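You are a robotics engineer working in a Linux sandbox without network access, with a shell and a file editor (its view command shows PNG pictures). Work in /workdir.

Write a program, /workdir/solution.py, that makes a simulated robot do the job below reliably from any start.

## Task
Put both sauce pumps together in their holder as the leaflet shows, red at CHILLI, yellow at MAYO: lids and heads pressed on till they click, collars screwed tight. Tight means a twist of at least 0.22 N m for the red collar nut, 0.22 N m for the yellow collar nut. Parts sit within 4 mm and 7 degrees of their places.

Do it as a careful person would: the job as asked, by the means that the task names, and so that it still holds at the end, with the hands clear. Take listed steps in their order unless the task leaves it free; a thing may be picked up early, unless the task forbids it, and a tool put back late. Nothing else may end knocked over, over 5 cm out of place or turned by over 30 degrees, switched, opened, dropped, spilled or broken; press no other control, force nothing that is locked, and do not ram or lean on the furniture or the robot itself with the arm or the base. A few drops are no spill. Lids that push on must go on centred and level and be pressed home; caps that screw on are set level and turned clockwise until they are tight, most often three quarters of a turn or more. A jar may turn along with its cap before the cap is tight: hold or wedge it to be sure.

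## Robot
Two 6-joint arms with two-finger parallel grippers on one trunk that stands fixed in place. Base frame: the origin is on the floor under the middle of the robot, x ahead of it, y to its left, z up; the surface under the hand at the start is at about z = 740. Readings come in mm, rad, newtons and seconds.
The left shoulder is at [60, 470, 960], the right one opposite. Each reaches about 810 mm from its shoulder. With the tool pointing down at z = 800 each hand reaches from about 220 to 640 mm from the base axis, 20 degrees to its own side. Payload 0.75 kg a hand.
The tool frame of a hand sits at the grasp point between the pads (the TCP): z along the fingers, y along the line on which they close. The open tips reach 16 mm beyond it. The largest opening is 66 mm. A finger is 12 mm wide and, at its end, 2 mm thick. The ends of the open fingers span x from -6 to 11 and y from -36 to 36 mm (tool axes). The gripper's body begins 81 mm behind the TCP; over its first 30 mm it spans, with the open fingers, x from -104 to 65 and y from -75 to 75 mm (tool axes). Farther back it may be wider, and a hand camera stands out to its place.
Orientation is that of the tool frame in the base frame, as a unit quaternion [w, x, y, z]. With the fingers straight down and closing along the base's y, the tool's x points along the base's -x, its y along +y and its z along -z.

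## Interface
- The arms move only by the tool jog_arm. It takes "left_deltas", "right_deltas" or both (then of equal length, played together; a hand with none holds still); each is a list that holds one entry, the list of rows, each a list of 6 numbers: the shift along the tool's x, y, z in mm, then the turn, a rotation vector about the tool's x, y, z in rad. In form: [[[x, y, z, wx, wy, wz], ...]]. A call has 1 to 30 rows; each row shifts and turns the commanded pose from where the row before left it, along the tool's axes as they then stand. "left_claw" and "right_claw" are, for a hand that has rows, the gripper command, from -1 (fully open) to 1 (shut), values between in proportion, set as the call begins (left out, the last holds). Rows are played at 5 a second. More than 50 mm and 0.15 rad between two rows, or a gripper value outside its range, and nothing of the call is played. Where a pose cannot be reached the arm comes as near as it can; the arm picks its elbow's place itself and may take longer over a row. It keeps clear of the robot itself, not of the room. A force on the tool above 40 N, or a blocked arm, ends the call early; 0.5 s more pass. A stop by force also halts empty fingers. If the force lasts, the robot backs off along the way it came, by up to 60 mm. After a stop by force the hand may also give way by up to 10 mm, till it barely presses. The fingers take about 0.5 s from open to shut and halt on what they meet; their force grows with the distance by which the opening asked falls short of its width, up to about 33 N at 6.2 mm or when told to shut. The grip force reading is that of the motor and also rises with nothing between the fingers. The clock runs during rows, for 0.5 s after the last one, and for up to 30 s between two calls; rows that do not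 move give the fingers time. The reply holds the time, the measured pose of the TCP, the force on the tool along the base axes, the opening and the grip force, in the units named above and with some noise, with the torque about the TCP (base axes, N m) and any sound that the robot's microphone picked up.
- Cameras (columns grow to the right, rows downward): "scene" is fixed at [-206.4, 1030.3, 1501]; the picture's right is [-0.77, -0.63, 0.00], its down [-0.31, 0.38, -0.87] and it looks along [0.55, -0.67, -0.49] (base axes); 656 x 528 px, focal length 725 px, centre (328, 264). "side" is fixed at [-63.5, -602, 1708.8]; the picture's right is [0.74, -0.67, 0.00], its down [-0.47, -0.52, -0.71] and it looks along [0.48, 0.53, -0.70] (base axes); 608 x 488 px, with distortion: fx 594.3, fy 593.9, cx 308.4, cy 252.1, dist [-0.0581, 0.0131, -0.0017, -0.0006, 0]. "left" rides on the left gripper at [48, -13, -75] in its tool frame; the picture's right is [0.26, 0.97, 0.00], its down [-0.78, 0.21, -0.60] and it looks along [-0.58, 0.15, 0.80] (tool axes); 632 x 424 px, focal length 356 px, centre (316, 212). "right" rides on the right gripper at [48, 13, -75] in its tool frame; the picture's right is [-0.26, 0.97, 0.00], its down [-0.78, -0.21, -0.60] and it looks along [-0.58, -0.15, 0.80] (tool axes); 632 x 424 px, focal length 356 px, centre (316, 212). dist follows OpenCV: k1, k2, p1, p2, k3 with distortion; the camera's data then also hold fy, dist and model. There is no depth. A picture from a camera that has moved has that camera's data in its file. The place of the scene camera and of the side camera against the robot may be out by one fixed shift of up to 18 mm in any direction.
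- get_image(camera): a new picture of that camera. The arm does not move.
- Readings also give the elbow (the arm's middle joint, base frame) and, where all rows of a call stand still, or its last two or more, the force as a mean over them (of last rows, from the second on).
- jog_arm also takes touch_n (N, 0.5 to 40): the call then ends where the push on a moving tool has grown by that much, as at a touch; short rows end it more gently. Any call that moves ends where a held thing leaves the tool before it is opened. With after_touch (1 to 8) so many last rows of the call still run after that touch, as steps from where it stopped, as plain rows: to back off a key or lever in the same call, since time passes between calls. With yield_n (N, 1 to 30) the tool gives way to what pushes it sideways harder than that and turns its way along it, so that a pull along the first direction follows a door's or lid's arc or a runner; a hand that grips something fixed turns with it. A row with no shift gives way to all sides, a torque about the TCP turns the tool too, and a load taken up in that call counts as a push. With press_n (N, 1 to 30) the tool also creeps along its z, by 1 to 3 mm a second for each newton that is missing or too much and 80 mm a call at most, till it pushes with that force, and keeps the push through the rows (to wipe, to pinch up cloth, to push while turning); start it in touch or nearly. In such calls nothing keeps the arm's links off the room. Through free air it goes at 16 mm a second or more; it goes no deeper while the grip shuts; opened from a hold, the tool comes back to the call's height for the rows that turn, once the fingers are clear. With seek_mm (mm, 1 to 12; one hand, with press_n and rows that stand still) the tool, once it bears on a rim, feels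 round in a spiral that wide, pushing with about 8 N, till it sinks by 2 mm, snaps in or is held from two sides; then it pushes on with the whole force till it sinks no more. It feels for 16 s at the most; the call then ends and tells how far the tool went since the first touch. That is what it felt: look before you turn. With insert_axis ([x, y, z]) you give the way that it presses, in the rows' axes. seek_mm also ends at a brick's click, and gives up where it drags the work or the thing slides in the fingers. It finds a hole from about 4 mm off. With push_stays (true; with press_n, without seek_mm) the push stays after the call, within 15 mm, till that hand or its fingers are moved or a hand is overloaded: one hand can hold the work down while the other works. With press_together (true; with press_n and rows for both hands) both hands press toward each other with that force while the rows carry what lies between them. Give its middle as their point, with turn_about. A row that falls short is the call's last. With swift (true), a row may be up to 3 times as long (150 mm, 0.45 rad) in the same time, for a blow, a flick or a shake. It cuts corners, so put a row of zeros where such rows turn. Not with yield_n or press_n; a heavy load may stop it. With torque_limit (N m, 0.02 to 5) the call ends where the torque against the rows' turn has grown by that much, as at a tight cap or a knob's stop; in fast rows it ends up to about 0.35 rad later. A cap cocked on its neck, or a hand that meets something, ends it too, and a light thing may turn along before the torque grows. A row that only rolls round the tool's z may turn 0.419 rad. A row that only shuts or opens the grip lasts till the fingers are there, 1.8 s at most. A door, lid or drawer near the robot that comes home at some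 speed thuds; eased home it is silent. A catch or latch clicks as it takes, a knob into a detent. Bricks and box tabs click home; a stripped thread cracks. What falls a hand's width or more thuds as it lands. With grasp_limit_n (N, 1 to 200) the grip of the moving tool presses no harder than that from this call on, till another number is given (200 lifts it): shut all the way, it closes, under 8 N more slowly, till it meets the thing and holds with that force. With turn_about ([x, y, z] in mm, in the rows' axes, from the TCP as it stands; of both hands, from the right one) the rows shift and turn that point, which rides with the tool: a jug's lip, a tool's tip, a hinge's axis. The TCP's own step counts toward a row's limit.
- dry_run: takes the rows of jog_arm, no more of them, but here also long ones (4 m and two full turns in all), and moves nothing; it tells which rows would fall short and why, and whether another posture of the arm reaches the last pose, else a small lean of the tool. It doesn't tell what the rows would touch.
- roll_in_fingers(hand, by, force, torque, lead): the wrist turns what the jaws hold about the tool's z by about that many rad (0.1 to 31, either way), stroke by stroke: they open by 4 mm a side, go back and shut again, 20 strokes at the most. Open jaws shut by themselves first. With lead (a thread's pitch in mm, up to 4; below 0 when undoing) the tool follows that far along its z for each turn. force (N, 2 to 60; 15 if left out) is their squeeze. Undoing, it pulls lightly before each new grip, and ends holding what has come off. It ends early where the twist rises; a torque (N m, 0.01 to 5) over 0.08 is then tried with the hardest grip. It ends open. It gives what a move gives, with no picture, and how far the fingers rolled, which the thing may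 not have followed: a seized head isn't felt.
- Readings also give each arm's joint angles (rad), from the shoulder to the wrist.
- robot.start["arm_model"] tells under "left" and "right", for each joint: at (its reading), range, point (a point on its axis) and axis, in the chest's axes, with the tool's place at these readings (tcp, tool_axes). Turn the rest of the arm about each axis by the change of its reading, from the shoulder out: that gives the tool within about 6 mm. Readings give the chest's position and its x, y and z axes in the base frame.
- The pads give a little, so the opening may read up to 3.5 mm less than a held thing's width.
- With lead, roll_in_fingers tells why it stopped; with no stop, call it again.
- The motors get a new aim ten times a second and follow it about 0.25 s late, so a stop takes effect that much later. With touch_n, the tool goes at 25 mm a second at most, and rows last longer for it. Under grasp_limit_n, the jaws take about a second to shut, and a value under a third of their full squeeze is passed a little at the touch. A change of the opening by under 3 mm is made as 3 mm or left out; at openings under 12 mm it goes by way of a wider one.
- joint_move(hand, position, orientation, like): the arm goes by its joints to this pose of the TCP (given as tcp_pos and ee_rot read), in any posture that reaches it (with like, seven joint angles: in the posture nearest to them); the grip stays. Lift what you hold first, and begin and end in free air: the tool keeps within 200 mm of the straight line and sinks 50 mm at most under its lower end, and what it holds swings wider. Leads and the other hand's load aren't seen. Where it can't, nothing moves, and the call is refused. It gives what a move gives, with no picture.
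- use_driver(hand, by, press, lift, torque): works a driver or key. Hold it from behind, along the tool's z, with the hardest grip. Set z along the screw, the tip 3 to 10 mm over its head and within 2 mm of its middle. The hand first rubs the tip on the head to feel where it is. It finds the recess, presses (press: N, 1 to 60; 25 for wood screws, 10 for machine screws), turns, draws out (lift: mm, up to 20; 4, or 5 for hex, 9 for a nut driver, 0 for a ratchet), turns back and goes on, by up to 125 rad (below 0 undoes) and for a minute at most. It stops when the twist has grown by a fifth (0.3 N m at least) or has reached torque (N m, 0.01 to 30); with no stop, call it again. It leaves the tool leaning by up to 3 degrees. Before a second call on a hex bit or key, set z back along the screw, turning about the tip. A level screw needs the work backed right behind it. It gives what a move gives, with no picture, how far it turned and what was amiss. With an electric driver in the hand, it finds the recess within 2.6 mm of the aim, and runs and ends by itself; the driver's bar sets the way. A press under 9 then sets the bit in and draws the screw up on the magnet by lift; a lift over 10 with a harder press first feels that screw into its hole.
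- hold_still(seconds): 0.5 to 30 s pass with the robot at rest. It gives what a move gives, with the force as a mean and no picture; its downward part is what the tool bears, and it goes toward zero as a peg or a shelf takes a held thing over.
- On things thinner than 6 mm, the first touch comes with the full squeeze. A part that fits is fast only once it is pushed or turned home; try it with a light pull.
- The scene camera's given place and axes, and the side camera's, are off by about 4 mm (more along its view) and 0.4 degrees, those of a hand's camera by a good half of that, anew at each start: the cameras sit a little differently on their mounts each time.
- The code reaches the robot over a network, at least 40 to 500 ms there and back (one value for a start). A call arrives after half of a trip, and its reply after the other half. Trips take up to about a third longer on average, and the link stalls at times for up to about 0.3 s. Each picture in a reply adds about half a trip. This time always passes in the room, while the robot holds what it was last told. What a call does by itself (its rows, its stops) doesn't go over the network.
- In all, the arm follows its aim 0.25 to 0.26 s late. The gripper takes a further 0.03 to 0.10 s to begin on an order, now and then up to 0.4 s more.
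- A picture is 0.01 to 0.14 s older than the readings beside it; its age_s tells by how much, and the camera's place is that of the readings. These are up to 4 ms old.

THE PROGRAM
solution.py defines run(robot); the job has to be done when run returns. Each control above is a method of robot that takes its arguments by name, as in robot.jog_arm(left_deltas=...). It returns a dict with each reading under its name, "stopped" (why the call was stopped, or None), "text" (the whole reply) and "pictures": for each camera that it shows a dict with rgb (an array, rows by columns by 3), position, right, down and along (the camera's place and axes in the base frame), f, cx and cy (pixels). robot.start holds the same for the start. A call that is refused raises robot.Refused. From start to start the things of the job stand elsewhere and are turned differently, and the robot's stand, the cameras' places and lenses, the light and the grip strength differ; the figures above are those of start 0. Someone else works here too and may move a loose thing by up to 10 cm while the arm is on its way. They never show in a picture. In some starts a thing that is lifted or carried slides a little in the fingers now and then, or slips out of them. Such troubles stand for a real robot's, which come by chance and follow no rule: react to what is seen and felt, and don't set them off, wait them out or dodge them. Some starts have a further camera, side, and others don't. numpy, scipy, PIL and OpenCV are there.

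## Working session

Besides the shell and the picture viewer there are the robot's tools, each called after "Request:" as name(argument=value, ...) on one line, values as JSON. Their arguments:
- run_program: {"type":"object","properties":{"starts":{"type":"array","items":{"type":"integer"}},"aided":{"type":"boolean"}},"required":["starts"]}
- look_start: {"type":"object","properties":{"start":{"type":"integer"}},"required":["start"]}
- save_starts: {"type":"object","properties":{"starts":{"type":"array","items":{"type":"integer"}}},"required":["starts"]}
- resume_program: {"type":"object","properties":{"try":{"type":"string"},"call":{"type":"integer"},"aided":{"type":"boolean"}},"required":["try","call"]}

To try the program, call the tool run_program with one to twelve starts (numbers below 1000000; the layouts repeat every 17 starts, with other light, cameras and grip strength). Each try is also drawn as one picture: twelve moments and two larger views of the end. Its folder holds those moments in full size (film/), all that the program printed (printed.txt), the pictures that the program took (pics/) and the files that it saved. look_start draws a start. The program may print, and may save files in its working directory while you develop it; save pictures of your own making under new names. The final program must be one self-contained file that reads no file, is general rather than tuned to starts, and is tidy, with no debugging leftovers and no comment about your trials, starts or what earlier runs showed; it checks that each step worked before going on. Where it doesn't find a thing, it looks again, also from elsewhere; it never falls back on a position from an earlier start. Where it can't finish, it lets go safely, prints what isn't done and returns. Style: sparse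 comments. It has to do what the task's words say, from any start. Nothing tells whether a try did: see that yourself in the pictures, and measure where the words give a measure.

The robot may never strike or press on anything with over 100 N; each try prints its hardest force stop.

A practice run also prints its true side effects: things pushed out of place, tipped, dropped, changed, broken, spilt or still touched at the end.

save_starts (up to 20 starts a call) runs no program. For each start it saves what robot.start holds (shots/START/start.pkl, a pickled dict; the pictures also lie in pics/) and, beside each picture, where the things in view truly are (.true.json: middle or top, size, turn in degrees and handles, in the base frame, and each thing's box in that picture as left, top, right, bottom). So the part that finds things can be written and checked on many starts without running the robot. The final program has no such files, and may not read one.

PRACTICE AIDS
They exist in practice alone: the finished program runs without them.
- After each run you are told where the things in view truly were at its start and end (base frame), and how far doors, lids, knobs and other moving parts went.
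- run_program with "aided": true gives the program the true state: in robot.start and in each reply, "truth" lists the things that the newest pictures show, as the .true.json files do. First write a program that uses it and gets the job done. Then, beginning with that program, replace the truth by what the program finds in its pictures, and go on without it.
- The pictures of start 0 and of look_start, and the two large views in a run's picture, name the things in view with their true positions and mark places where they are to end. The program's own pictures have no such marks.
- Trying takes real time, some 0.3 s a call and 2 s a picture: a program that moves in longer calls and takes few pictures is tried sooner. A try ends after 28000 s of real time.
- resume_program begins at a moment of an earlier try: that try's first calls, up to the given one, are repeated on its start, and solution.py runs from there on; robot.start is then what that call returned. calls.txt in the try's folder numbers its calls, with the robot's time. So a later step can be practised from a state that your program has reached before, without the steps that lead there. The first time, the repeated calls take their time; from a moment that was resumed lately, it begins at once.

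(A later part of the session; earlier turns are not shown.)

```bash
cd /workdir && sed -n 1,330p src/h_job.py
```

```text
# ---------------------------------------------------------------- the job

# Where the left hand takes its first pictures (x, y, yaw, lean, bearing of the lean); the right hand mirrors them.
SURVEY = [(300, 500, -75, 0, 0), (500, 540, -75, 30, 30), (560, 560, -90, 10, 120), (580, 500, -60, 40, -90),
          (420, 20, -120, 20, -30), (280, 100, -15, 0, 0), (440, 100, 45, 0, 0), (540, 260, 75, 20, -60),
          (520, 300, 15, 10, 150), (280, 400, -15, 10, -120), (330, 480, 60, 0, 0)]
HELD = np.array([8, 1, 8, 1.5 * DEG, 8 * DEG, 1.5 * DEG])
PIVOTS = (0, -12, 12, -25, 25, -40, 40, -60, 60)
PITCH, TIGHT, LAST_STROKE = 3.0, 0.34, -30 * DEG


def held_spread(part):
    """A jar hangs by its wall, and a spring looks the same when it is shifted by a coil."""
    along = np.r_[1 - 0.75 * np.abs(part.T[:3, 2]), 1, 1, 1]
    return HELD * {"jar": [1, 5, 1, 3, 1, 3], "ball": [0.05, 0.3, 0.05, 0.01, 0.01, 0.01], "spring": along}.get(part.kind, 1)


class Job(Scene):
    def __init__(self, robot):
        left, right = Arm(robot, "left"), Arm(robot, "right")
        left.other, right.other = right, left
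        super().__init__([left, right])
        self.holder = Thing("holder", "grey", pose())
        self.pumps = [Pump(colour, self.holder) for colour in WELLS]
        self.stale, self.handing_over, self.failures, self.asides = True, False, 0, itertools.cycle((0, 30, -30))

    def travel(self, arm, goal, width=OPEN):
        for stop in self.route(arm, goal, arm.width if arm.held else width):
            arm.move(*arm.sweep(arm.tool, stop), pace=40, width=None if arm.held else width)

    def park(self, arm):
        if separation(arm.tool, self.home(arm)) > 25:
            self.travel(arm, self.home(arm))
            arm.resync()

    def survey(self):
        """Pictures of the whole table, each time from somewhat other places."""
        views, aside = [], next(self.asides)
        for arm in self.arms:
            with contextlib.suppress(Trouble):
                self.park(arm.other)
            for x, y, yaw, lean, toward in [] if arm.held else SURVEY:
                goal = pose((x, arm.side * (y + aside), 1000 + abs(aside)), hand_turn(arm.side * (yaw + aside) * DEG, lean * DEG, arm.side * toward * DEG))
                with contextlib.suppress(Trouble):
                    if self.clearance(arm, goal, OPEN) > 15:
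                        self.travel(arm, goal)
                        views.append(arm.look())
        return views

    def look_at(self, arm, point, distance, elevation, views=(), ignore=()):
        for goal in self.viewpoints(arm, point, distance, elevation, views, ignore)[:30:10]:
            with contextlib.suppress(Trouble):
                self.travel(arm, goal)
                return [*views, arm.look()]
        return list(views)

    def confirm(self, thing, spread, views, bar=SEEN):
        """Refits a thing where it is thought to be, if the views bear it out."""
        before = thing.T
        seen = match_resting(thing, spread, views, self.things) > bar
        if seen:
            push_out(thing, self.all("tray"))
        else:
            thing.T = before
        return seen

    def check_surroundings(self, part, views):
        """Refits the other loose things in view, and notices when one has left its place."""
        loose = [t for t in self.things if not (t.setter or t.hand or t in (part, self.holder))]
        for thing, (share, points) in fit({t: STANDING / 3 for t in loose}, views, self.things).items():
            if (share * points + 8) / (points + 8) < 0.2 and self.failures < 3:
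                self.stale = True
                raise Trouble(f"the {thing} has been moved")

    def locate(self, part):
        """Looks closely at a part; where it is missing, searches for it nearby and then all over the table."""
        views, others = [], [t for t in self.things if t is not part and not (part is self.holder and t in self.fitted())]
        for attempt in range(6):
            spot, close = part.middle, []
            arm = min(self.arms, key=lambda a: (a.held is not None, norm(spot - a.shoulder)))
            self.park(arm.other)
            for distance in (300, 170, 170):
                close = self.look_at(arm, spot, distance + part.shape.reach, 35 * DEG, close, [part])
            self.check_surroundings(part, close)
            part.T, views = likeliest_pose(part, close, others), views + close
            if not self.confirm(part, resting_spread(part), close):
                views += self.survey() if attempt in (1, 3) else []
                others += [Thing(part.kind, part.colour, part.T)] if attempt and part.kind == "ball" else []
                part.T = likeliest_pose(part, views, others)
            elif norm(part.middle - spot) < 40:
                part.sure = True
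                return
        raise Lost(f"the {part} is nowhere to be seen")

    def fitted(self):
        return [part for pump in self.pumps for part in pump.parts.values()]

    @contextlib.contextmanager
    def following_holder(self, apart=()):
        """Lets the fitted parts go along where the holder is found to stand elsewhere."""
        holder, before = self.holder, self.holder.T
        try:
            yield
        finally:
            if holder.T[:3, 0] @ before[:3, 0] < 0:
                holder.T = holder.T @ pose(R=rot(np.pi * Z))
            for part in set(self.fitted()) - set(apart):
                part.T = holder.T @ inv(before) @ part.T

    def track(self, pump, views, part, spread):
        """Refits a pump, which may have been pushed, with the part on it or over it; returns how well that is borne out."""
        spreads = {t: {"holder": STANDING / 3, "plunger": WOBBLY}.get(t.kind, SEATED) for t in pump.in_sight()}
        stack = [*spreads] + [part] * (part.hand is None)
        pump.straighten()
        with self.following_holder(spreads):
            align(stack, 12 * np.eye(2, 6), views, self.things)
            align(stack[1:], 3 * np.eye(2, 6), views, self.things)
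            for thing in (t for t in spreads if spreads[t] is not SEATED):
                align([thing], thing.freedoms(spreads[thing], thing.at(0)), views, self.things)
            found = fit({part: spread, **spreads}, views, self.things, (8, 6, 4, 3, 2, 2), slack=(1.2, 0.2 * DEG))
        shares, points = np.array([found[t] for t in spreads]).T
        if (shares @ points + 10) / (points.sum() + 10) < 0.25:
            self.holder.sure = False
            raise Trouble("the holder is no longer where it was")
        return support(*found[part])

    def choose(self, arm, poses, costs, inertia=0.1):
        """The cheapest pose, with a charge for turning the hand."""
        costs = costs + inertia * norm(rotvec(poses[:, :3, :3] @ arm.tool[:3, :3].T))
        if not np.isfinite(costs.min()):
            raise Trouble(f"the {arm.name} hand has no room there")
        return poses[costs.argmin()]

    def withdrawn(self, T, distance):
        return shifted(T, distance * (-T[:3, 2] if self.handing_over else way_out(T)))

    def reach_round(self, arm, goal, grip):
        above = self.withdrawn(goal, 22)
        arm.move(above, pace=15, width=grip.opening)
        arm.settle(above, across=1.2, depth=3)
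        arm.move(goal, pace=8)
        arm.settle(goal, across=1.2, depth=1.2)

    def shut(self, arm, grip):
        arm.wait(4, width=0)
        if not -2 < arm.width - grip.width < 5:
            self.open_and_rise(arm, grip)
            raise Trouble(f"the {arm.name} hand missed its grip")

    def open_and_rise(self, arm, grip):
        here = arm.tool
        if arm.held:
            arm.let_go()
        arm.wait(3, width=grip.opening)
        arm.move(self.withdrawn(here, 45), pace=12)
        arm.claim, arm.drift = [], 0 * Z

    def take(self, arm, part, grip):
        self.park(arm.other)
        goal = self.choose(arm, *self.rate_grips(arm, part, grip, part.T))
        for _ in range(3):
            self.travel(arm, self.withdrawn(goal, 55))
            views = [arm.look()]
            if not self.confirm(part, STANDING if part.kind == "ball" else resting_spread(part), views, GLIMPSED):
                raise Trouble(f"the {part} is no longer where it was")
            self.check_surroundings(part, views)
            goal = self.choose(arm, *self.rate_grips(arm, part, grip, part.T), inertia=4)
            if separation(self.withdrawn(goal, 55), arm.tool) < 35:
                break
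        try:
            self.reach_round(arm, goal, grip)
        except Trouble:
            self.stale = True
            raise
        off_centre = nudged(pose(), offset(inv(arm.tool) @ goal, pose()) * [1, 0, 1, 0, 1, 0])
        self.shut(arm, grip)
        part.T, part.hand, part.grip, arm.held = off_centre @ inv(grip.T), arm, grip, part
        arm.move(shifted(goal, 60 * Z), pace=12)

    def inspect(self, arm, point, pump=None, count=2):
        """Measures the held part against the pump below it, with the cameras of both hands."""
        part, views = arm.held, [arm.look()]
        for _ in range(count):
            views = self.look_at(arm.other, point, 160 + part.shape.reach, 10 * DEG, views, [part, *(pump.in_sight() if pump else ())])
        self.measure(part, views if count else [*views, arm.other.look()], pump, PIVOTS if count and part.kind != "ball" else [0])

    def measure(self, part, views, pump, pivots):
        """The first view is that of the hand that holds the part."""
        arm, first, spread, fits = part.hand, part.T, held_spread(part), []
        drift = arm.drift
        for pivot in pivots:
            part.T = turned(first, rot(pivot * DEG * Y), PADS)
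            fits.append((match(part, spread, views, self.things, PADS) - 0.07 * bool(pivot), part.T))
            arm.drift = drift
            reset(views)
            if fits[-1][0] > 0.5:
                break
        share, part.T = max(fits, key=lambda f: f[0])
        if share < SEEN:
            part.T = first
        match(part, spread / 3, views[:1], self.things, PADS)
        in_hand = part.T
        align([part], 4 * np.eye(3, 6), views[1:], self.things)
        arm.drift, part.T = arm.drift + (part.place - arm.tool @ in_hand)[:3, 3], in_hand
        reset(views)
        if pump:
            self.track(pump, views, part, spread)
        if part.kind != "head":
            part.T = pose(part.T[:3, 3], swing(first[:3, 2], part.T[:3, 2]) @ first[:3, :3])

    def set_down(self, arm, places):
        part = arm.held
        for inertia in (0.1, 4):
            rated = [(*self.rate_grips(arm, part, part.hold, place), place) for place in places]
            poses, costs, *places = min(rated, key=lambda r: r[1].min())
            goal = self.choose(arm, poses, costs, inertia)
            self.park(arm.other)
            self.travel(arm, shifted(goal, 30 * Z))
            if inertia < 1:
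                arm.claim = [goal]
                self.inspect(arm, part.middle, count=1)
        point = apply(part.T, part.shape.middle)
        arm.move(shifted(goal, 5 * Z), pace=8)
        arm.settle(shifted(goal, 5 * Z), point, across=2, tries=3)
        arm.descend(shifted(goal, -1.5 * Z), point, give=2)
        self.open_and_rise(arm, part.grip)
        part.T, part.sure = places[0], places[0][2, 2] > 0.9999 and part.kind != "ball"

    def put_aside(self, arm):
        """Sets the held part down on a free spot, as nearly at rest as the hand can turn it."""
        for share in (1, 0.7, 0.4, 0):
            places = self.spare_places(arm.held, share)
            if any(np.isfinite(self.rate_grips(arm, arm.held, arm.held.hold, place)[1].min()) for place in places):
                break
        self.set_down(arm, places)

    def hand_over(self, arm):
        """Passes an overturned part to the other hand, which stands it upright on the table."""
        part, other, (_, grip, offer) = arm.held, arm.other, self.plan_handover(arm)
        self.park(other)
        self.travel(arm, offer)
        self.inspect(arm, part.middle)
        self.handing_over = True
        self.travel(other, self.withdrawn(part.place @ grip.T, 70))
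        self.inspect(arm, part.middle, count=0)
        self.reach_round(other, part.place @ grip.T, grip)
        self.shut(other, grip)
        try:
            self.open_and_rise(arm, part.grip)
        finally:
            part.T, part.hand, part.grip, other.held = inv(grip.T), other, grip, part
        self.handing_over = False
        self.put_aside(other)
        part.sure = False

    def fitting(self, arm, pump, inertia=None):
        """Where the hand is to let go of its part; the nearest such pose if no inertia is given."""
        poses, costs = self.rate_fitting(arm, arm.held, arm.held.hold, pump)
        return self.choose(arm, poses, costs, inertia) if inertia else self.choose(arm, poses, 0)

    def hover(self, arm, pump):
        part, guide = arm.held, ENTRIES[arm.held.kind][0][0]
        goal = self.fitting(arm, pump, inertia=0.1)
        for _ in range(3):
            self.park(arm.other)
            self.travel(arm, shifted(goal, pump.mouth(guide) + HOVER * Z - (goal @ part.T)[:3, 3]))
            arm.claim = [goal]
            self.inspect(arm, (2 * pump.mouth(guide) + part.middle) / 3, pump)
            goal = self.fitting(arm, pump, inertia=4)
            if norm(offset(goal, arm.tool)[3:]) < 7 * DEG:
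                return
        raise Trouble(f"the {part} does not keep still in the fingers")

    def feed(self, arm, pump, guide, lead, play):
        """Tries the part on an opening, lifting it between tries, till it sinks in."""
        for attempt in range(20):
            if attempt % 4 == 3:
                self.inspect(arm, pump.mouth(guide), pump)
            goal, point = self.fitting(arm, pump), apply(arm.held.T, lead * Z)
            gate = shifted(goal, pump.mouth(guide) - apply(goal, point) + 0.45 * np.sqrt(attempt) * heading(2.4 * attempt))
            gate[2, 3] = max(gate[2, 3], goal[2, 3])
            depth, above = gate[2, 3] - goal[2, 3], arm.raised(gate, point, 7)
            arm.move(above, pace=8)
            arm.settle(above, point, across=play, depth=2.5)
            left = arm.dip(point, apply(gate, point)[2] - min(depth, 4))
            if left < 3 and arm.descend(shifted(gate, -min(depth, 12) * Z), point) < 3:
                return
            arm.move(arm.raised(gate, point, 13), pace=8)
        raise Trouble(f"the {arm.held} does not go past the {guide}")

    def press(self, arm, part, force):
        start = arm.tool
        for _ in arm.bear_down(force):
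            if arm.clicked:
                break
        part.fast |= arm.clicked
        arm.move(shifted(start, max((arm.tool - start)[2, 3], -6) * Z), pace=6)

    def insert(self, arm, pump):
        part, arm.clicked, arm.other.clicked = arm.held, False, False
        self.hover(arm, pump)
        for entry in ENTRIES[part.kind]:
            self.feed(arm, pump, *entry)
        for attempt in range(5):
            arm.descend(self.fitting(arm, pump), part.T[:3, 3])
            if part.kind not in HIDDEN:
                self.inspect(arm, pump.mouth(ENTRIES[part.kind][-1][0]), pump, count=attempt // 2)
            goal = self.fitting(arm, pump)
            height = -arm.miss(goal, part.T[:3, 3])[2]
            if height < 3 or arm.clicked:
                break
            arm.move(shifted(goal, (height + 3) * Z))
            arm.settle(shifted(goal, (height + 3) * Z), part.T[:3, 3], across=1.2, depth=2.5, tries=3)
        else:
            raise Trouble(f"the {part} sticks on its way down")
        if part.kind in ("lid", "head"):
            self.press(arm, part, 21)
        if part.kind in DROPPED_IN and height < -1:
            arm.settle(goal, part.T[:3, 3], across=2, depth=1.2, tries=3)
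        self.open_and_rise(arm, part.grip._replace(opening=18) if part.kind == "ball" else part.grip)

    def check_bore(self, arm, part, pump):
        """Whether a ball or a spring is seen down in the barrel; a hand's shadow may hide it."""
        views = []
        for distance, arm in itertools.product((130, 170, 110), (arm, arm.other)):
            self.park(arm.other)
            views = self.look_at(arm, pump.mouth("barrel"), distance, 85 * DEG, views, pump.in_sight())
            self.track(pump, views[-1:], part, SEATED / 100)
```

```bash
cd /workdir && sed -n 330,581p src/h_job.py
```

```text
            self.track(pump, views[-1:], part, SEATED / 100)
            if views and gleams(part.kind, pump.parts["barrel"], views[-1]):
                return True
        return False

    def check_seat(self, arm, part, pump):
        """Whether the part is seen on the pump."""
        if part.kind in DROPPED_IN:
            part.T = pump.seat(part.kind)
        if part.kind in HIDDEN:
            return self.check_bore(arm, part, pump)
        views = self.look_at(arm, part.middle, 190, 65 * DEG, ignore=[part]) if part.kind == "head" else [arm.look()]
        for _ in range(3):
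            views = self.look_at(arm.other, part.at(part.shape.high[2] - 10), 160 + part.shape.reach, 10 * DEG, views, [part, *pump.in_sight()])
            self.confirm(part, JUST_SET, views)
            if part.kind == "head":
                align([part], part.freedoms(np.r_[0 * Z, 15 * DEG * Z], part.at(0)), views, self.things)
            if self.track(pump, views, part, JUST_SET) > SEEN and part.tilt < (12 if part.kind == "head" else 6) * DEG:
                return True
        return False

    def touch(self, plan):
        arm, above = plan.arm, shifted(plan.T, 8 * Z)
        self.park(arm.other)
        self.park(arm)
        self.travel(arm, shifted(plan.T, 36 * Z), plan.width)
        arm.settle(shifted(plan.T, 36 * Z), across=1.5, depth=3, tries=3)
        arm.move(above, pace=10)
        arm.settle(above, across=1.2, depth=3)
        arm.descend(shifted(plan.T, -8 * Z), 16 * Z, give=3)

    def press_home(self, part):
        """Presses a lid with the open fingertips beside its neck, or a head with the shut ones, a little to its high side."""
        spot, width, force = part.at(12), 60, 27
        if part.kind == "head":
            spot, width, force = np.r_[part.at(-20)[:2], part.at(part.shape.high[2])[2]], 0, 21
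        plan = cheapest([t for arm in self.arms for t in self.plan_touches(arm, spot, 0, width, range(0, 50, 8))])
        plan.arm.clicked = False
        self.touch(plan)
        self.press(plan.arm, part, force)
        plan.arm.move(shifted(plan.T, 45 * Z), pace=12)
        return plan.arm

    def begin(self, stroke, part):
        """Brings the open fingers round a seated part; returns the poses of the stroke, relative to where it is gripped."""
        arm, start = stroke.arm, shifted(stroke.T, -part.at(14))
        self.travel(arm, shifted(stroke.T, 50 * Z))
        if not self.confirm(part, np.minimum(JUST_SET, STANDING) / [1, 1, 3, 3, 3, 30], [arm.look()]):
            raise Trouble(f"the {part} is no longer where it was")
        self.reach_round(arm, shifted(start, part.at(14)), stroke.grip)
        return turns_about(0 * Z, yaws(np.linspace(0, stroke.angle / DEG, int(abs(stroke.angle) / (3 * DEG)) + 2))) @ start

    def rewind(self, arm, path):
        arm.wait(3, width=OPEN)
        arm.move(*path[::-1], pace=30)
        arm.settle(path[0], across=1.5, tries=3)

    def screw(self, nut, pump, turns):
        stroke = cheapest([self.plan_stroke(arm, nut, -2 * np.pi * turns) for arm in self.arms])
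        arm, sink = stroke.arm, PITCH * stroke.angle / (2 * np.pi) * Z
        self.park(arm.other)
        path = self.begin(stroke, nut)
        for count in range(int(np.ceil(2 * np.pi * turns / -stroke.angle))):
            if count:
                self.rewind(arm, shifted(path, nut.at(14)))
            self.shut(arm, stroke.grip)
            nut.fast = True
            down = shifted(path, nut.at(14) + np.linspace(0 * Z, sink, len(path)))
            arm.move(*down, pace=25, push=-3 * Z)
            arm.follow(down[-1:])
            nut.T = shifted(nut.T, max(sink[2], (pump.seat("nut") - nut.T)[2, 3]) * Z)
        self.open_and_rise(arm, stroke.grip)
        return arm

    def tighten(self, nut, pump):
        """One hand bears on the lid and pushes against the turn; the other turns the nut till it feels the twist."""
        brace = self.plan_brace(nut, pump.parts["lid"], LAST_STROKE)
        arm, against = brace.arm.other, unit(np.cross(Z, brace.T[:3, 3] - nut.at(0)))
        self.touch(brace)
        brace.arm.lean(brace.arm.tool, -10 * Z)
        rest = brace.arm.tool
        stroke = cheapest([self.plan_stroke(arm, nut, LAST_STROKE, self.limbs(brace.arm))])
        path = shifted(self.begin(stroke, nut), nut.at(14))
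        friction = list(arm.twists(path))
        for _ in range(6):
            self.rewind(arm, path)
            self.shut(arm, stroke.grip)
            brace.arm.lean(rest, 7.5 * against - 17 * Z)
            felt = [0, 0]
            for reading, idle in zip(arm.twists(path, -5 * Z), friction):
                felt.append(reading - idle)
                if np.mean(felt[-3:]) > TIGHT + 0.05:
                    break
            brace.arm.lean(rest, -10 * Z)
            twist = np.convolve(felt, np.ones(3) / 3).max()
            if twist > TIGHT:
                break
        self.open_and_rise(arm, stroke.grip)
        self.park(arm)
        brace.arm.move(shifted(brace.T, 45 * Z), pace=8)
        return brace.arm, twist > TIGHT

    def aim_spout(self, head, angle):
        stroke = cheapest([self.plan_stroke(arm, head, angle) for arm in self.arms])
        self.park(stroke.arm.other)
        path = self.begin(stroke, head)
        self.shut(stroke.arm, stroke.grip)
        stroke.arm.move(*shifted(path, head.at(14)), pace=25)
        head.T = turned(head.T, rot(stroke.angle * Z), head.at(14))
        self.open_and_rise(stroke.arm, stroke.grip)
        return stroke.arm

    def fasten(self, arm, part, pump):
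        """Brings a part home that has been set in place; returns False if it is not there after all."""
        tight, pressed = False, 0
        for _ in range(8):
            if not self.check_seat(arm, part, pump) and not part.fast:
                return False
            height, askew = offset(part.T, pump.seat(part.kind))[[2, 5]]
            if part.kind == "nut" and height > 1.5:
                arm, tight = self.screw(part, pump, min(height / PITCH, 3) + 0.2), False
            elif part.kind == "nut" and not tight:
                arm, tight = self.tighten(part, pump)
            elif part.kind in ("lid", "head") and not part.fast and (pressed < 2 or height > 1.2):
                arm, pressed = self.press_home(part), pressed + 1
            elif part.kind == "head" and abs(askew) > 2.5 * DEG:
                arm = self.aim_spout(part, -askew)
            elif part.kind == "head" and part.tilt > 2.5 * (1 + 0.4 * pressed) * DEG:
                arm, pressed = self.press_home(part), pressed + 1
            else:
                return part.fast or height < 3.5
        raise Trouble(f"the {part} does not go home")

    def back_off(self):
        """Frees each hand from what it touches: the empty one first in a handover, else the upper one."""
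        for arm in sorted(self.arms, key=lambda a: (self.handing_over and bool(a.held), -a.tool[2, 3])):
            arm.claim, arm.drift = [], 0 * Z
            with contextlib.suppress(Trouble):
                if not arm.held and 2 < arm.width < OPEN - 2:
                    arm.wait(3, width=arm.width + 12)
                for _ in range(5):
                    goal = shifted(arm.tool, 35 * Z) if arm.held else self.withdrawn(arm.tool, 35)
                    if self.clearance(arm, arm.tool, arm.width) < 12 and np.isfinite(arm.strain(goal)):
                        arm.move(goal, pace=10)
        self.handing_over = False

    def guess_landing(self, part, pump):
        """A lost part is sought below where it was, else on the pump; for the latter, returns an arm to look with."""
        seat = shifted(pump.seat(part.kind), UNFASTENED.get(part.kind, 0) * Z)
        fall = part.foot - floor_height(part.middle[None], self.things)[0]
        if fall > 15 and norm((part.T - seat)[:2, 3]) > 6:
            part.T = shifted(part.T, -fall * Z)
            return None
        part.T = pose(seat[:3, 3], swing(part.axis, Z) @ part.T[:3, :3])
        return min(self.arms, key=lambda arm: norm(arm.tool[:3, 3] - part.middle))

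    def bring(self, part, pump):
        """Sets the part in its place, taking a new grip on the way where that is needed; returns the arm that did it."""
        if part.hand and part.tries in (2, 4) and part.kind != "ball":
            part.tries += 1
            self.put_aside(part.hand)
        for set_downs in range(4):
            if part.hand is None:
                if self.failures or not part.sure:
                    self.locate(part)
                part.sure, part.tries = False, 0
                arm, grip, place = self.plan_transfer(part, pump, set_downs)
                self.take(arm, part, grip)
                if place is not None:
                    self.set_down(arm, [place])
                    continue
            arm, part.tries = part.hand, part.tries + 1
            if not part.grip.stopgap:
                self.insert(arm, pump)
                return arm
            self.hand_over(arm)
        raise Trouble(f"no grip brings the {part} to its place")

    def take_stock(self):
        """Finds all things afresh, but for what has been built so far."""
        views, built = [], [t for t in self.things if t.setter]
        for arm in self.arms:
            arm.resync()
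        for _ in range(2):
            views += self.survey()
            self.things = recognise(self.arms, views, built and [self.holder, *built])
            if len(self.things) == sum(map(len, STOCK)):
                break
        if not self.all("holder"):
            raise Trouble("the holder is nowhere to be seen")
        self.holder.T = self.all("holder")[0].T
        self.things, self.stale = [self.holder if t.kind == "holder" else t for t in self.things], False

    def pick(self, kind, pump):
        """The part for this pump; of two alike, the one on its side."""
        colour, side = pump.colour if kind in COLOURED else "grey", pump.mouth("holder")[1] - self.holder.T[1, 3]
        parts = [t for t in self.all(kind) if t.colour == colour and t not in self.fitted()]
        if not parts:
            self.stale = True
            raise Trouble(f"no {kind} for the {pump.colour} pump is to be seen")
        return max(parts, key=lambda t: (bool(t.setter or t.hand), side * t.middle[1]))

    def fit_part(self, part, pump):
        try:
            part.setter = part.setter or self.bring(part, pump)
        except Lost:
            part.setter = self.guess_landing(part, pump)
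            raise
        if not self.fasten(part.setter, part, pump):
            part.setter = None
            raise Trouble(f"the {part} does not sit in its place")
        pump.parts[part.kind] = part

    def install(self, kind, pump):
        for self.failures in range(12):
            try:
                if self.stale and not any(arm.held for arm in self.arms):
                    self.take_stock()
                if not self.holder.sure:
                    with self.following_holder():
                        self.locate(self.holder)
                return self.fit_part(self.pick(kind, pump), pump)
            except Trouble as trouble:
                print(f"{trouble}; trying again")
                self.stale |= self.failures % 4 == 3
                self.back_off()
        raise Trouble(f"the {kind} of the {pump.colour} pump could not be fitted")

    def clear_hands(self):
        self.back_off()
        for arm in self.arms * 2:
            with contextlib.suppress(Trouble):
                if arm.held:
                    self.put_aside(arm)
                self.park(arm)

    def report(self):
        for pump in self.pumps:
            missing = ", ".join(kind for kind in SEATS if kind not in pump.parts)
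            print(f"Not done on the {pump.colour} pump: {missing}." if missing else f"The {pump.colour} pump is assembled.")


def run(robot):
    job = Job(robot)
    try:
        for kind, pump in itertools.product(SEATS, job.pumps):
            job.install(kind, pump)
    except Trouble as trouble:
        print(f"Giving up: {trouble}.")
    finally:
        job.clear_hands()
    job.report()
```

```bash
cd /workdir && cat src/c_kin.py src/e_arm.py
```

```text
# ---------------------------------------------------------------- arm and hand model

UPPER_ARM, FOREARM, HAND = np.array([59.55, 0, 300]), 300.0, 199.8
JOINT_LOW = np.array([-160, -60, 27, -158, 12, -158]) * DEG
JOINT_HIGH = np.array([160, 67, 160, 158, 122, 158]) * DEG
OPEN, PADS = 66.0, np.array([3.5, 0, 10])
# Sections of a finger: z, its x range, and its inner and outer y beyond half the opening.
FINGER = np.array([(16.5, 0, 8.5, 0, 1.5), (0, -8, 11, 1.4, 8.5), (-20, -17, 15, 3.1, 17), (-33, -23, 19, 4.2, 22),
                   (-41, -26, 27, 4.9, 24.5), (-50, -30, 29.5, 5.7, 26.5), (-59, -26, 25, 6.5, 27), (-75, -22, 19, 6.5, 27)])
HAND_BODY = [Box((-25, -76, -102), (18, 76, -74)), Box((18, -36, -125), (68, 36, -70)),
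             Box((-112, -25, -138), (-35, 25, -92)), Box((-40, -32, -230), (30, 32, -100))]
SHAPES["hand"] = Shape(*HAND_BODY, Box((-30, -60, -75), (30, 60, -20)), Box((-17, -45, -20), (15, 45, 17)))
SHAPES["fist"] = Shape(*HAND_BODY, Box((-30, -27, -75), (30, 27, -20)), Box((-17, -17, -20), (15, 17, 0)), Box((-8, -9, 0), (11, 9, 17)))
SHAPES["forearm"] = Shape(tube(0, 45, -30, FOREARM))
SHAPES["trunk"] = Shape(Box((-500, -700, 0), (180, 700, 840)))


def finger_sections(width, side):
    return np.array([[(x, side * (width / 2 + y), z) for x in (x0, x1) for y in (y0, y1)] for z, x0, x1, y0, y1 in FINGER])


def hand_shape(width):
    pieces = [np.concatenate(pair) for side in (-1, 1) for pair in itertools.pairwise(finger_sections(width, side))]
    return Shape(*HAND_BODY, *[Box(P.min(0), P.max(0)) for P in pieces])


class Kinematics:
    """One arm. errors: six joint offsets, two sags under the hand's weight, six for the camera's mount.

    drift is what is left of the hand's error at the place where it is fitting a part.
    """

    SPREAD = np.r_[np.array([1, 0.5, 0.5, 3, 3, 3, 0.2, 0.2]) * DEG, [1.5] * 3, [0.2 * DEG] * 3]

    def __init__(self, shoulder):
        self.shoulder = np.asarray(shoulder, float)
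        self.errors, self.drift, self.q = np.zeros(14), np.zeros(3), np.zeros(6)

    @property
    def tool(self):
        return self.true_tool(self.q)

    def links(self, q):
        upper = rot(q[0] * Z) @ rot(q[1] * Y)
        fore = upper @ rot(q[2] * Y)
        elbow = self.shoulder + upper @ UPPER_ARM
        return elbow, elbow + FOREARM * fore[:, 2], fore @ rot(q[3] * Z) @ rot(q[4] * Y) @ rot(q[5] * Z)

    def forward(self, q):
        _, wrist, R = self.links(q)
        return pose(wrist + HAND * R[:, 2], R)

    def inverse(self, T):
        """Joint angles for one pose or a stack of poses; out of reach, the elbow comes out straight."""
        x, y, z = np.moveaxis(T[..., :3, 3] - HAND * T[..., :3, 2] - self.shoulder, -1, 0)
        upper, crook = norm(UPPER_ARM), np.arctan2(UPPER_ARM[0], UPPER_ARM[2])
        bend = np.arccos(np.clip((x * x + y * y + z * z - upper ** 2 - FOREARM ** 2) / (2 * upper * FOREARM), -1, 1))
        rise = np.arctan2(np.hypot(x, y), z) - np.arctan2(FOREARM * np.sin(bend), upper + FOREARM * np.cos(bend))
        yaw, pitch = np.arctan2(y, x), np.asarray(rise + bend)[..., None]
        side = heading(yaw + np.pi / 2)
        along = heading(yaw) * np.sin(pitch) + Z * np.cos(pitch)
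        M = np.stack([np.cross(side, along), side, along], -2) @ T[..., :3, :3]
        return np.stack([yaw, rise - crook, bend + crook, np.arctan2(M[..., 1, 2], M[..., 0, 2]),
                         np.arccos(np.clip(M[..., 2, 2], -1, 1)), np.arctan2(M[..., 2, 1], -M[..., 2, 0])], -1)

    def strain(self, T):
        """A cost for coming near the joints' limits, infinite beyond them."""
        q = self.inverse(T) - self.errors[:6]
        margin = np.minimum(q - JOINT_LOW, JOINT_HIGH - q) / DEG
        return np.where(margin > 0, np.exp(-np.abs(margin) / [8, 3, 12, 8, 8, 8]), np.inf) @ [1, 1, 2.5, 1, 1, 1]

    def joint_errors(self, q, errors=None):
        errors = self.errors if errors is None else errors
        elbow, wrist, R = self.links(q)
        weight = np.cross(Z, R[:, 2])
        loads = weight @ unit(wrist - elbow), weight @ R @ rot(-q[5] * Z)[:, 1]
        return errors[:6] + np.r_[0, 0, 0, errors[6:8] * loads, 0]

    def true_tool(self, q, errors=None):
        return shifted(self.forward(q + self.joint_errors(q, errors)), self.drift)

    def true_camera(self, q, mount, errors=None):
        errors = self.errors if errors is None else errors
        return self.true_tool(q, errors) @ nudged(mount, errors[8:])

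    def jacobian(self, q):
        T = self.forward(q)
        return np.array([offset(self.forward(q + 1e-4 * d), T) for d in np.eye(6)]).T / 1e-4


# ---------------------------------------------------------------- moving an arm

class Trouble(Exception):
    """A step did not work out."""


class Lost(Trouble):
    """A part has gone from the fingers, or from sight."""


def blend(a, b, share):
    return nudged(a, share * offset(b, a))


class Arm(Kinematics):
    """The joints are soft and stick, so each is aimed past its goal by a lead that depends on its load and direction."""

    SAG = np.array([0, 2.4, 1.35, 3, 2.25, 0]) * DEG / 1000
    PLAY = np.array([0.27, 0.1, 0.5, 0.2, 0.15, 0.3]) * DEG
    STIFFNESS = np.array([205, 205, 220, 35, 35, 35]) * 1000.0
    ROW_STEP = np.repeat([0.1, 0.001], 3)

    def __init__(self, robot, name):
        start = robot.start
        model = start["arm_model"][name]
        super().__init__(np.round(start["chest position"]) + model["point"][1])
        self.robot, self.name, self.other, self.held = robot, name, None, None
        self.side = np.sign(self.shoulder[1])
        self.signs = np.where([1, 0, 0, 1, 0, 1], np.sign(model["axis"][0][2]), 1)
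        self.cast = np.zeros(2)
        self.trim, self.way, self.stuck = np.zeros((3, 6))
        self.read(start)
        self.aim, self.claim, self.clicked = self.forward(self.q), [], False
        self.mount = inv(self.aim) @ camera_pose(start["pictures"][name])

    def read(self, reply):
        q = np.delete(reply[self.name + "_joint angles"], 2) * self.signs
        J = self.jacobian(q)[:3]
        miss = reply[self.name + "_tcp_pos"] - self.forward(q)[:3, 3]
        self.q = q + J.T @ np.linalg.solve(J @ J.T + 300 ** 2 * np.eye(3), miss)
        self.width = reply[self.name + "_gripper_width"]
        self.force, self.torque = np.array(reply[self.name + "_force"]), np.array(reply[self.name + "_torque"])

    def call(self, control, **arguments):
        try:
            reply = getattr(self.robot, control)(**arguments)
        except self.robot.Refused as refusal:
            raise Trouble(refusal) from refusal
        for arm in (self, self.other):
            if arm.name + "_tcp_pos" in reply:
                arm.read(reply)
        self.clicked |= bool(re.search("heard:.*(snap|click)", reply["text"]))
        return reply

    def look(self):
        self.wait()
        return View(self.robot.get_image(camera=self.name)["pictures"][self.name], self)

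    def joints_for(self, T):
        q = self.inverse(shifted(T, -self.drift))
        return q - self.joint_errors(q)

    def lead(self, q, way=0, push=0 * Z):
        levers = self.jacobian(q)[:3]
        play = self.PLAY + [0, 0.54, 0, 0, 0, 0] * np.abs(self.SAG * levers[2])
        return self.SAG * levers[2] + push @ levers / self.STIFFNESS + way * play

    def resync(self):
        """Sets the aim anew where the arm stands; rows are counted from the aim."""
        q = self.q + self.lead(self.q)
        self.aim, self.trim, self.way, aim = self.forward(self.q), np.zeros(6), np.zeros(6), self.forward(q)
        self.call("joint_move", hand=self.name, position=aim[:3, 3].tolist(), like=np.insert(q * self.signs, 2, 0).tolist(),
                  orientation=np.roll(Rotation.from_matrix(aim[:3, :3]).as_quat(), 1).tolist())
        self.aim = aim

    def play(self, aims, width=None, **options):
        """Sends the joints to these aims in turn."""
        rows = []
        for aim in map(self.forward, np.clip(aims, JOINT_LOW - 1.5 * DEG, JOINT_HIGH + 2.5 * DEG)):
            start, step = self.aim, offset(aim, self.aim)
            count = int(max(norm(step[:3]) / 49, norm(step[3:]) / 0.145)) + 1
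            for k in range(count):
                row = offset(inv(self.aim) @ blend(start, aim, (k + 1) / count), pose())
                row = np.rint(row / self.ROW_STEP) * self.ROW_STEP
                rows.append(row.tolist())
                self.aim = self.aim @ nudged(pose(), row)
        if width is not None:
            options[self.name + "_claw"] = float(np.clip(1 - 2 * width / OPEN, -1, 1))
        for k in range(0, len(rows), 30):
            deltas = {self.name + "_deltas": [rows[k:k + 30]]}
            if len(rows) > 8 and "every row is in reach" not in self.robot.dry_run(**deltas)["text"]:
                self.halt(Trouble(f"the {self.name} arm cannot go that way"))
            reply = self.call("jog_arm", **deltas, **options)
            if self.held and self.width < 0.6 * self.held.grip.width:
                self.halt(Lost(f"the {self.let_go()} slipped out of the fingers"))
            if reply["stopped"] or "out of reach" in reply["text"]:
                self.halt(Trouble(reply["stopped"] or f"the {self.name} arm fell short"))

    def halt(self, trouble):
        self.resync()
        raise trouble

    def wait(self, rows=1, **options):
        self.play([self.inverse(self.aim)] * rows, **options)

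    def follow(self, path, push=0 * Z, **options):
        aims, last = [], self.q
        for q in map(self.joints_for, path):
            self.way = np.where(np.abs(q - last) > 0.08 * DEG, np.sign(q - last), self.way)
            self.trim *= np.exp(-norm(q - last) / 0.3)
            aims.append(q + self.trim + self.lead(q, self.way, push))
            last = q
        self.play(aims, **options)

    def move(self, *goals, pace=30, **options):
        """Goes in straight lines through the goals, easing in and out."""
        stops = [self.tool, *goals]
        marks = np.cumsum([0] + [separation(a, b) + 1e-3 for a, b in itertools.pairwise(stops)])
        count = int(marks[-1] / pace) + 2
        speed = np.minimum(np.minimum(np.arange(count) + 1, count - np.arange(count)), 3)
        at = np.interp(np.cumsum(speed) / speed.sum() * marks[-1], marks, np.arange(len(stops)))[:-1]
        self.follow([blend(stops[int(s)], stops[int(s) + 1], s % 1) for s in at] + stops[-1:], **options)

    def sweep(self, start, goal):
        """The poses on the way when all joints turn evenly."""
        a, b = self.inverse(start), self.inverse(goal)
        return np.array([self.forward(q) for q in np.linspace(a, b, int(np.abs(b - a) @ [25, 25, 15, 10, 10, 6]) + 2)])

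    def miss(self, goal, point):
        return np.r_[apply(goal, point) - apply(self.tool, point), offset(goal, self.tool)[3:]]

    def motion(self, point):
        """How a point of the tool moves and turns with each joint."""
        J = self.jacobian(self.q)
        J[:3] += np.cross(J[3:].T, self.tool[:3, :3] @ point).T
        return J

    def correct(self, goal, point, depth_weight):
        """One small step toward the goal, by the joints that need not turn back for it."""
        weights = np.r_[1, 1, depth_weight, [0.8 / DEG] * 3]
        J, wanted = self.motion(point) * weights[:, None], self.miss(goal, point) * weights
        play, choices = self.lead(self.q, 1) - self.lead(self.q), []
        leeway = 1.3 * play + 0.3 * DEG
        for used in grid(*[(0, 1)] * 6):
            A = J * used
            dq = np.linalg.solve(A.T @ A + (0.3 / DEG) ** 2 * np.eye(6), A.T @ wanted)
            turning, spent = used * (dq * self.way <= 0), self.stuck * np.sign(dq) * self.trim > 0.95 * leeway
            choices.append((norm(A @ (dq * ~spent) - wanted) ** 2 + 0.02 * used.sum() + turning @ (0.25 * play * norm(J.T)) ** 2, dq, used))
        _, dq, used = min(choices, key=lambda c: c[0])
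        way, before = np.where(used, np.sign(dq), self.way), self.q
        aim = self.inverse(self.aim) + 0.8 * dq + 0.6 * (way - self.way) * play
        aim += used * (way == self.way) * self.stuck * way * 0.3 * play
        expected = self.q + dq + self.lead(self.q, way)
        aim = np.where(used, np.clip(aim, expected - leeway, expected + leeway), aim)
        self.play([aim])
        self.way, self.stuck = way, used * ((self.q - before) * way < 0.25 * np.abs(dq))
        self.trim = np.clip(aim - self.q - self.lead(self.q, way), -leeway, leeway)

    def settle(self, goal, point=16 * Z, across=0.9, depth=1.5, tries=5):
        self.stuck = np.zeros(6)
        for _ in range(tries):
            miss = self.miss(goal, point)
            if norm(miss[:2]) < across and abs(miss[2]) < depth and norm(miss[3:]) < (0.7 + across) * DEG:
                break
            if norm(miss[:3]) > 15 or norm(self.force) > 24:
                raise Trouble(f"the {self.name} arm does not get to its goal")
            self.correct(goal, point, across / depth)

    def raised(self, T, point, height):
        """The pose in which the shoulder alone has lifted a point of the tool by this much."""
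        out = heading(self.inverse(T)[0])
        return turned(T, rot(np.cross(out, Z) * height / ((apply(T, point) - self.shoulder) @ out)), self.shoulder)

    def dip(self, point, level, give=6):
        """Lowers a point by the shoulder alone, so that the other joints stay as they are; returns the height that is left."""
        shoulder, lag = np.eye(6)[1], 0
        aim = self.inverse(self.aim) + shoulder * (self.lead(self.q, 1) - self.lead(self.q, self.way))
        lever = (apply(self.tool, point) - self.shoulder) @ heading(self.q[0])
        height = asked = apply(self.tool, point)[2] - level
        self.way = np.where(shoulder, 1, self.way)
        while height > 1 and lag < give - 0.5:
            step = min(height, give - lag) if lag > 0 else height
            aims = np.linspace(aim, aim + shoulder * step / lever, int(step / 3) + 2)
            self.play(aims[1:])
            aim, asked, height = aims[-1], asked - step, apply(self.tool, point)[2] - level
            lag = height - asked
        return height

    def descend(self, goal, point, give=6):
        """Lowers the tool till it is at the goal or lags behind its aim by give; returns the height that is left."""
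        height = -self.miss(goal, point)[2]
        lag = 0
        while height > 0.8 and lag < give:
            level = max(height - 12, min(height - lag - 2, 0))
            self.follow([shifted(goal, h * Z) for h in np.linspace(height - lag, level, int((height - lag - level) / 3) + 2)[1:]])
            height = -self.miss(goal, point)[2]
            lag = max(height - level, 0)
        return height

    def bear_down(self, force):
        """Pushes down harder and harder, pausing after each step."""
        start = self.tool
        for push in [*range(6, force, 3)] + [force] * 3:
            if self.force[2] < 32:
                self.follow([shifted(start, (self.tool - start)[2, 3] * Z)], -push * Z)
                yield push

    def lean(self, T, push):
        """Brings the force on what the hand rests on, at this pose, to the given one."""
        q = self.joints_for(T)
        self.way, self.trim = np.sign((push @ self.jacobian(q)[:3]).round(-1)), np.zeros(6)
        self.play(np.linspace(self.inverse(self.aim), q + self.lead(q, self.way, push), 7)[1:])

    def twists(self, path, push=0 * Z):
        """The torque about the vertical between the pads, at each pose of a path."""
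        for goal in path:
            self.follow([goal] * 3, push)
            yield (self.torque + np.cross(self.force, self.tool[:3, :3] @ PADS) / 1000)[2]

    def let_go(self):
        part, self.held = self.held, None
        part.T, part.hand = part.place, None
        return part


def hand_turn(yaw=0.0, lean=0.0, toward=0.0):
    """Fingers down, turned by yaw, then leant so that they point toward a bearing."""
    return rot(lean * heading(toward - np.pi / 2)) @ rot(yaw * Z) @ np.diag([-1.0, 1, -1])
```

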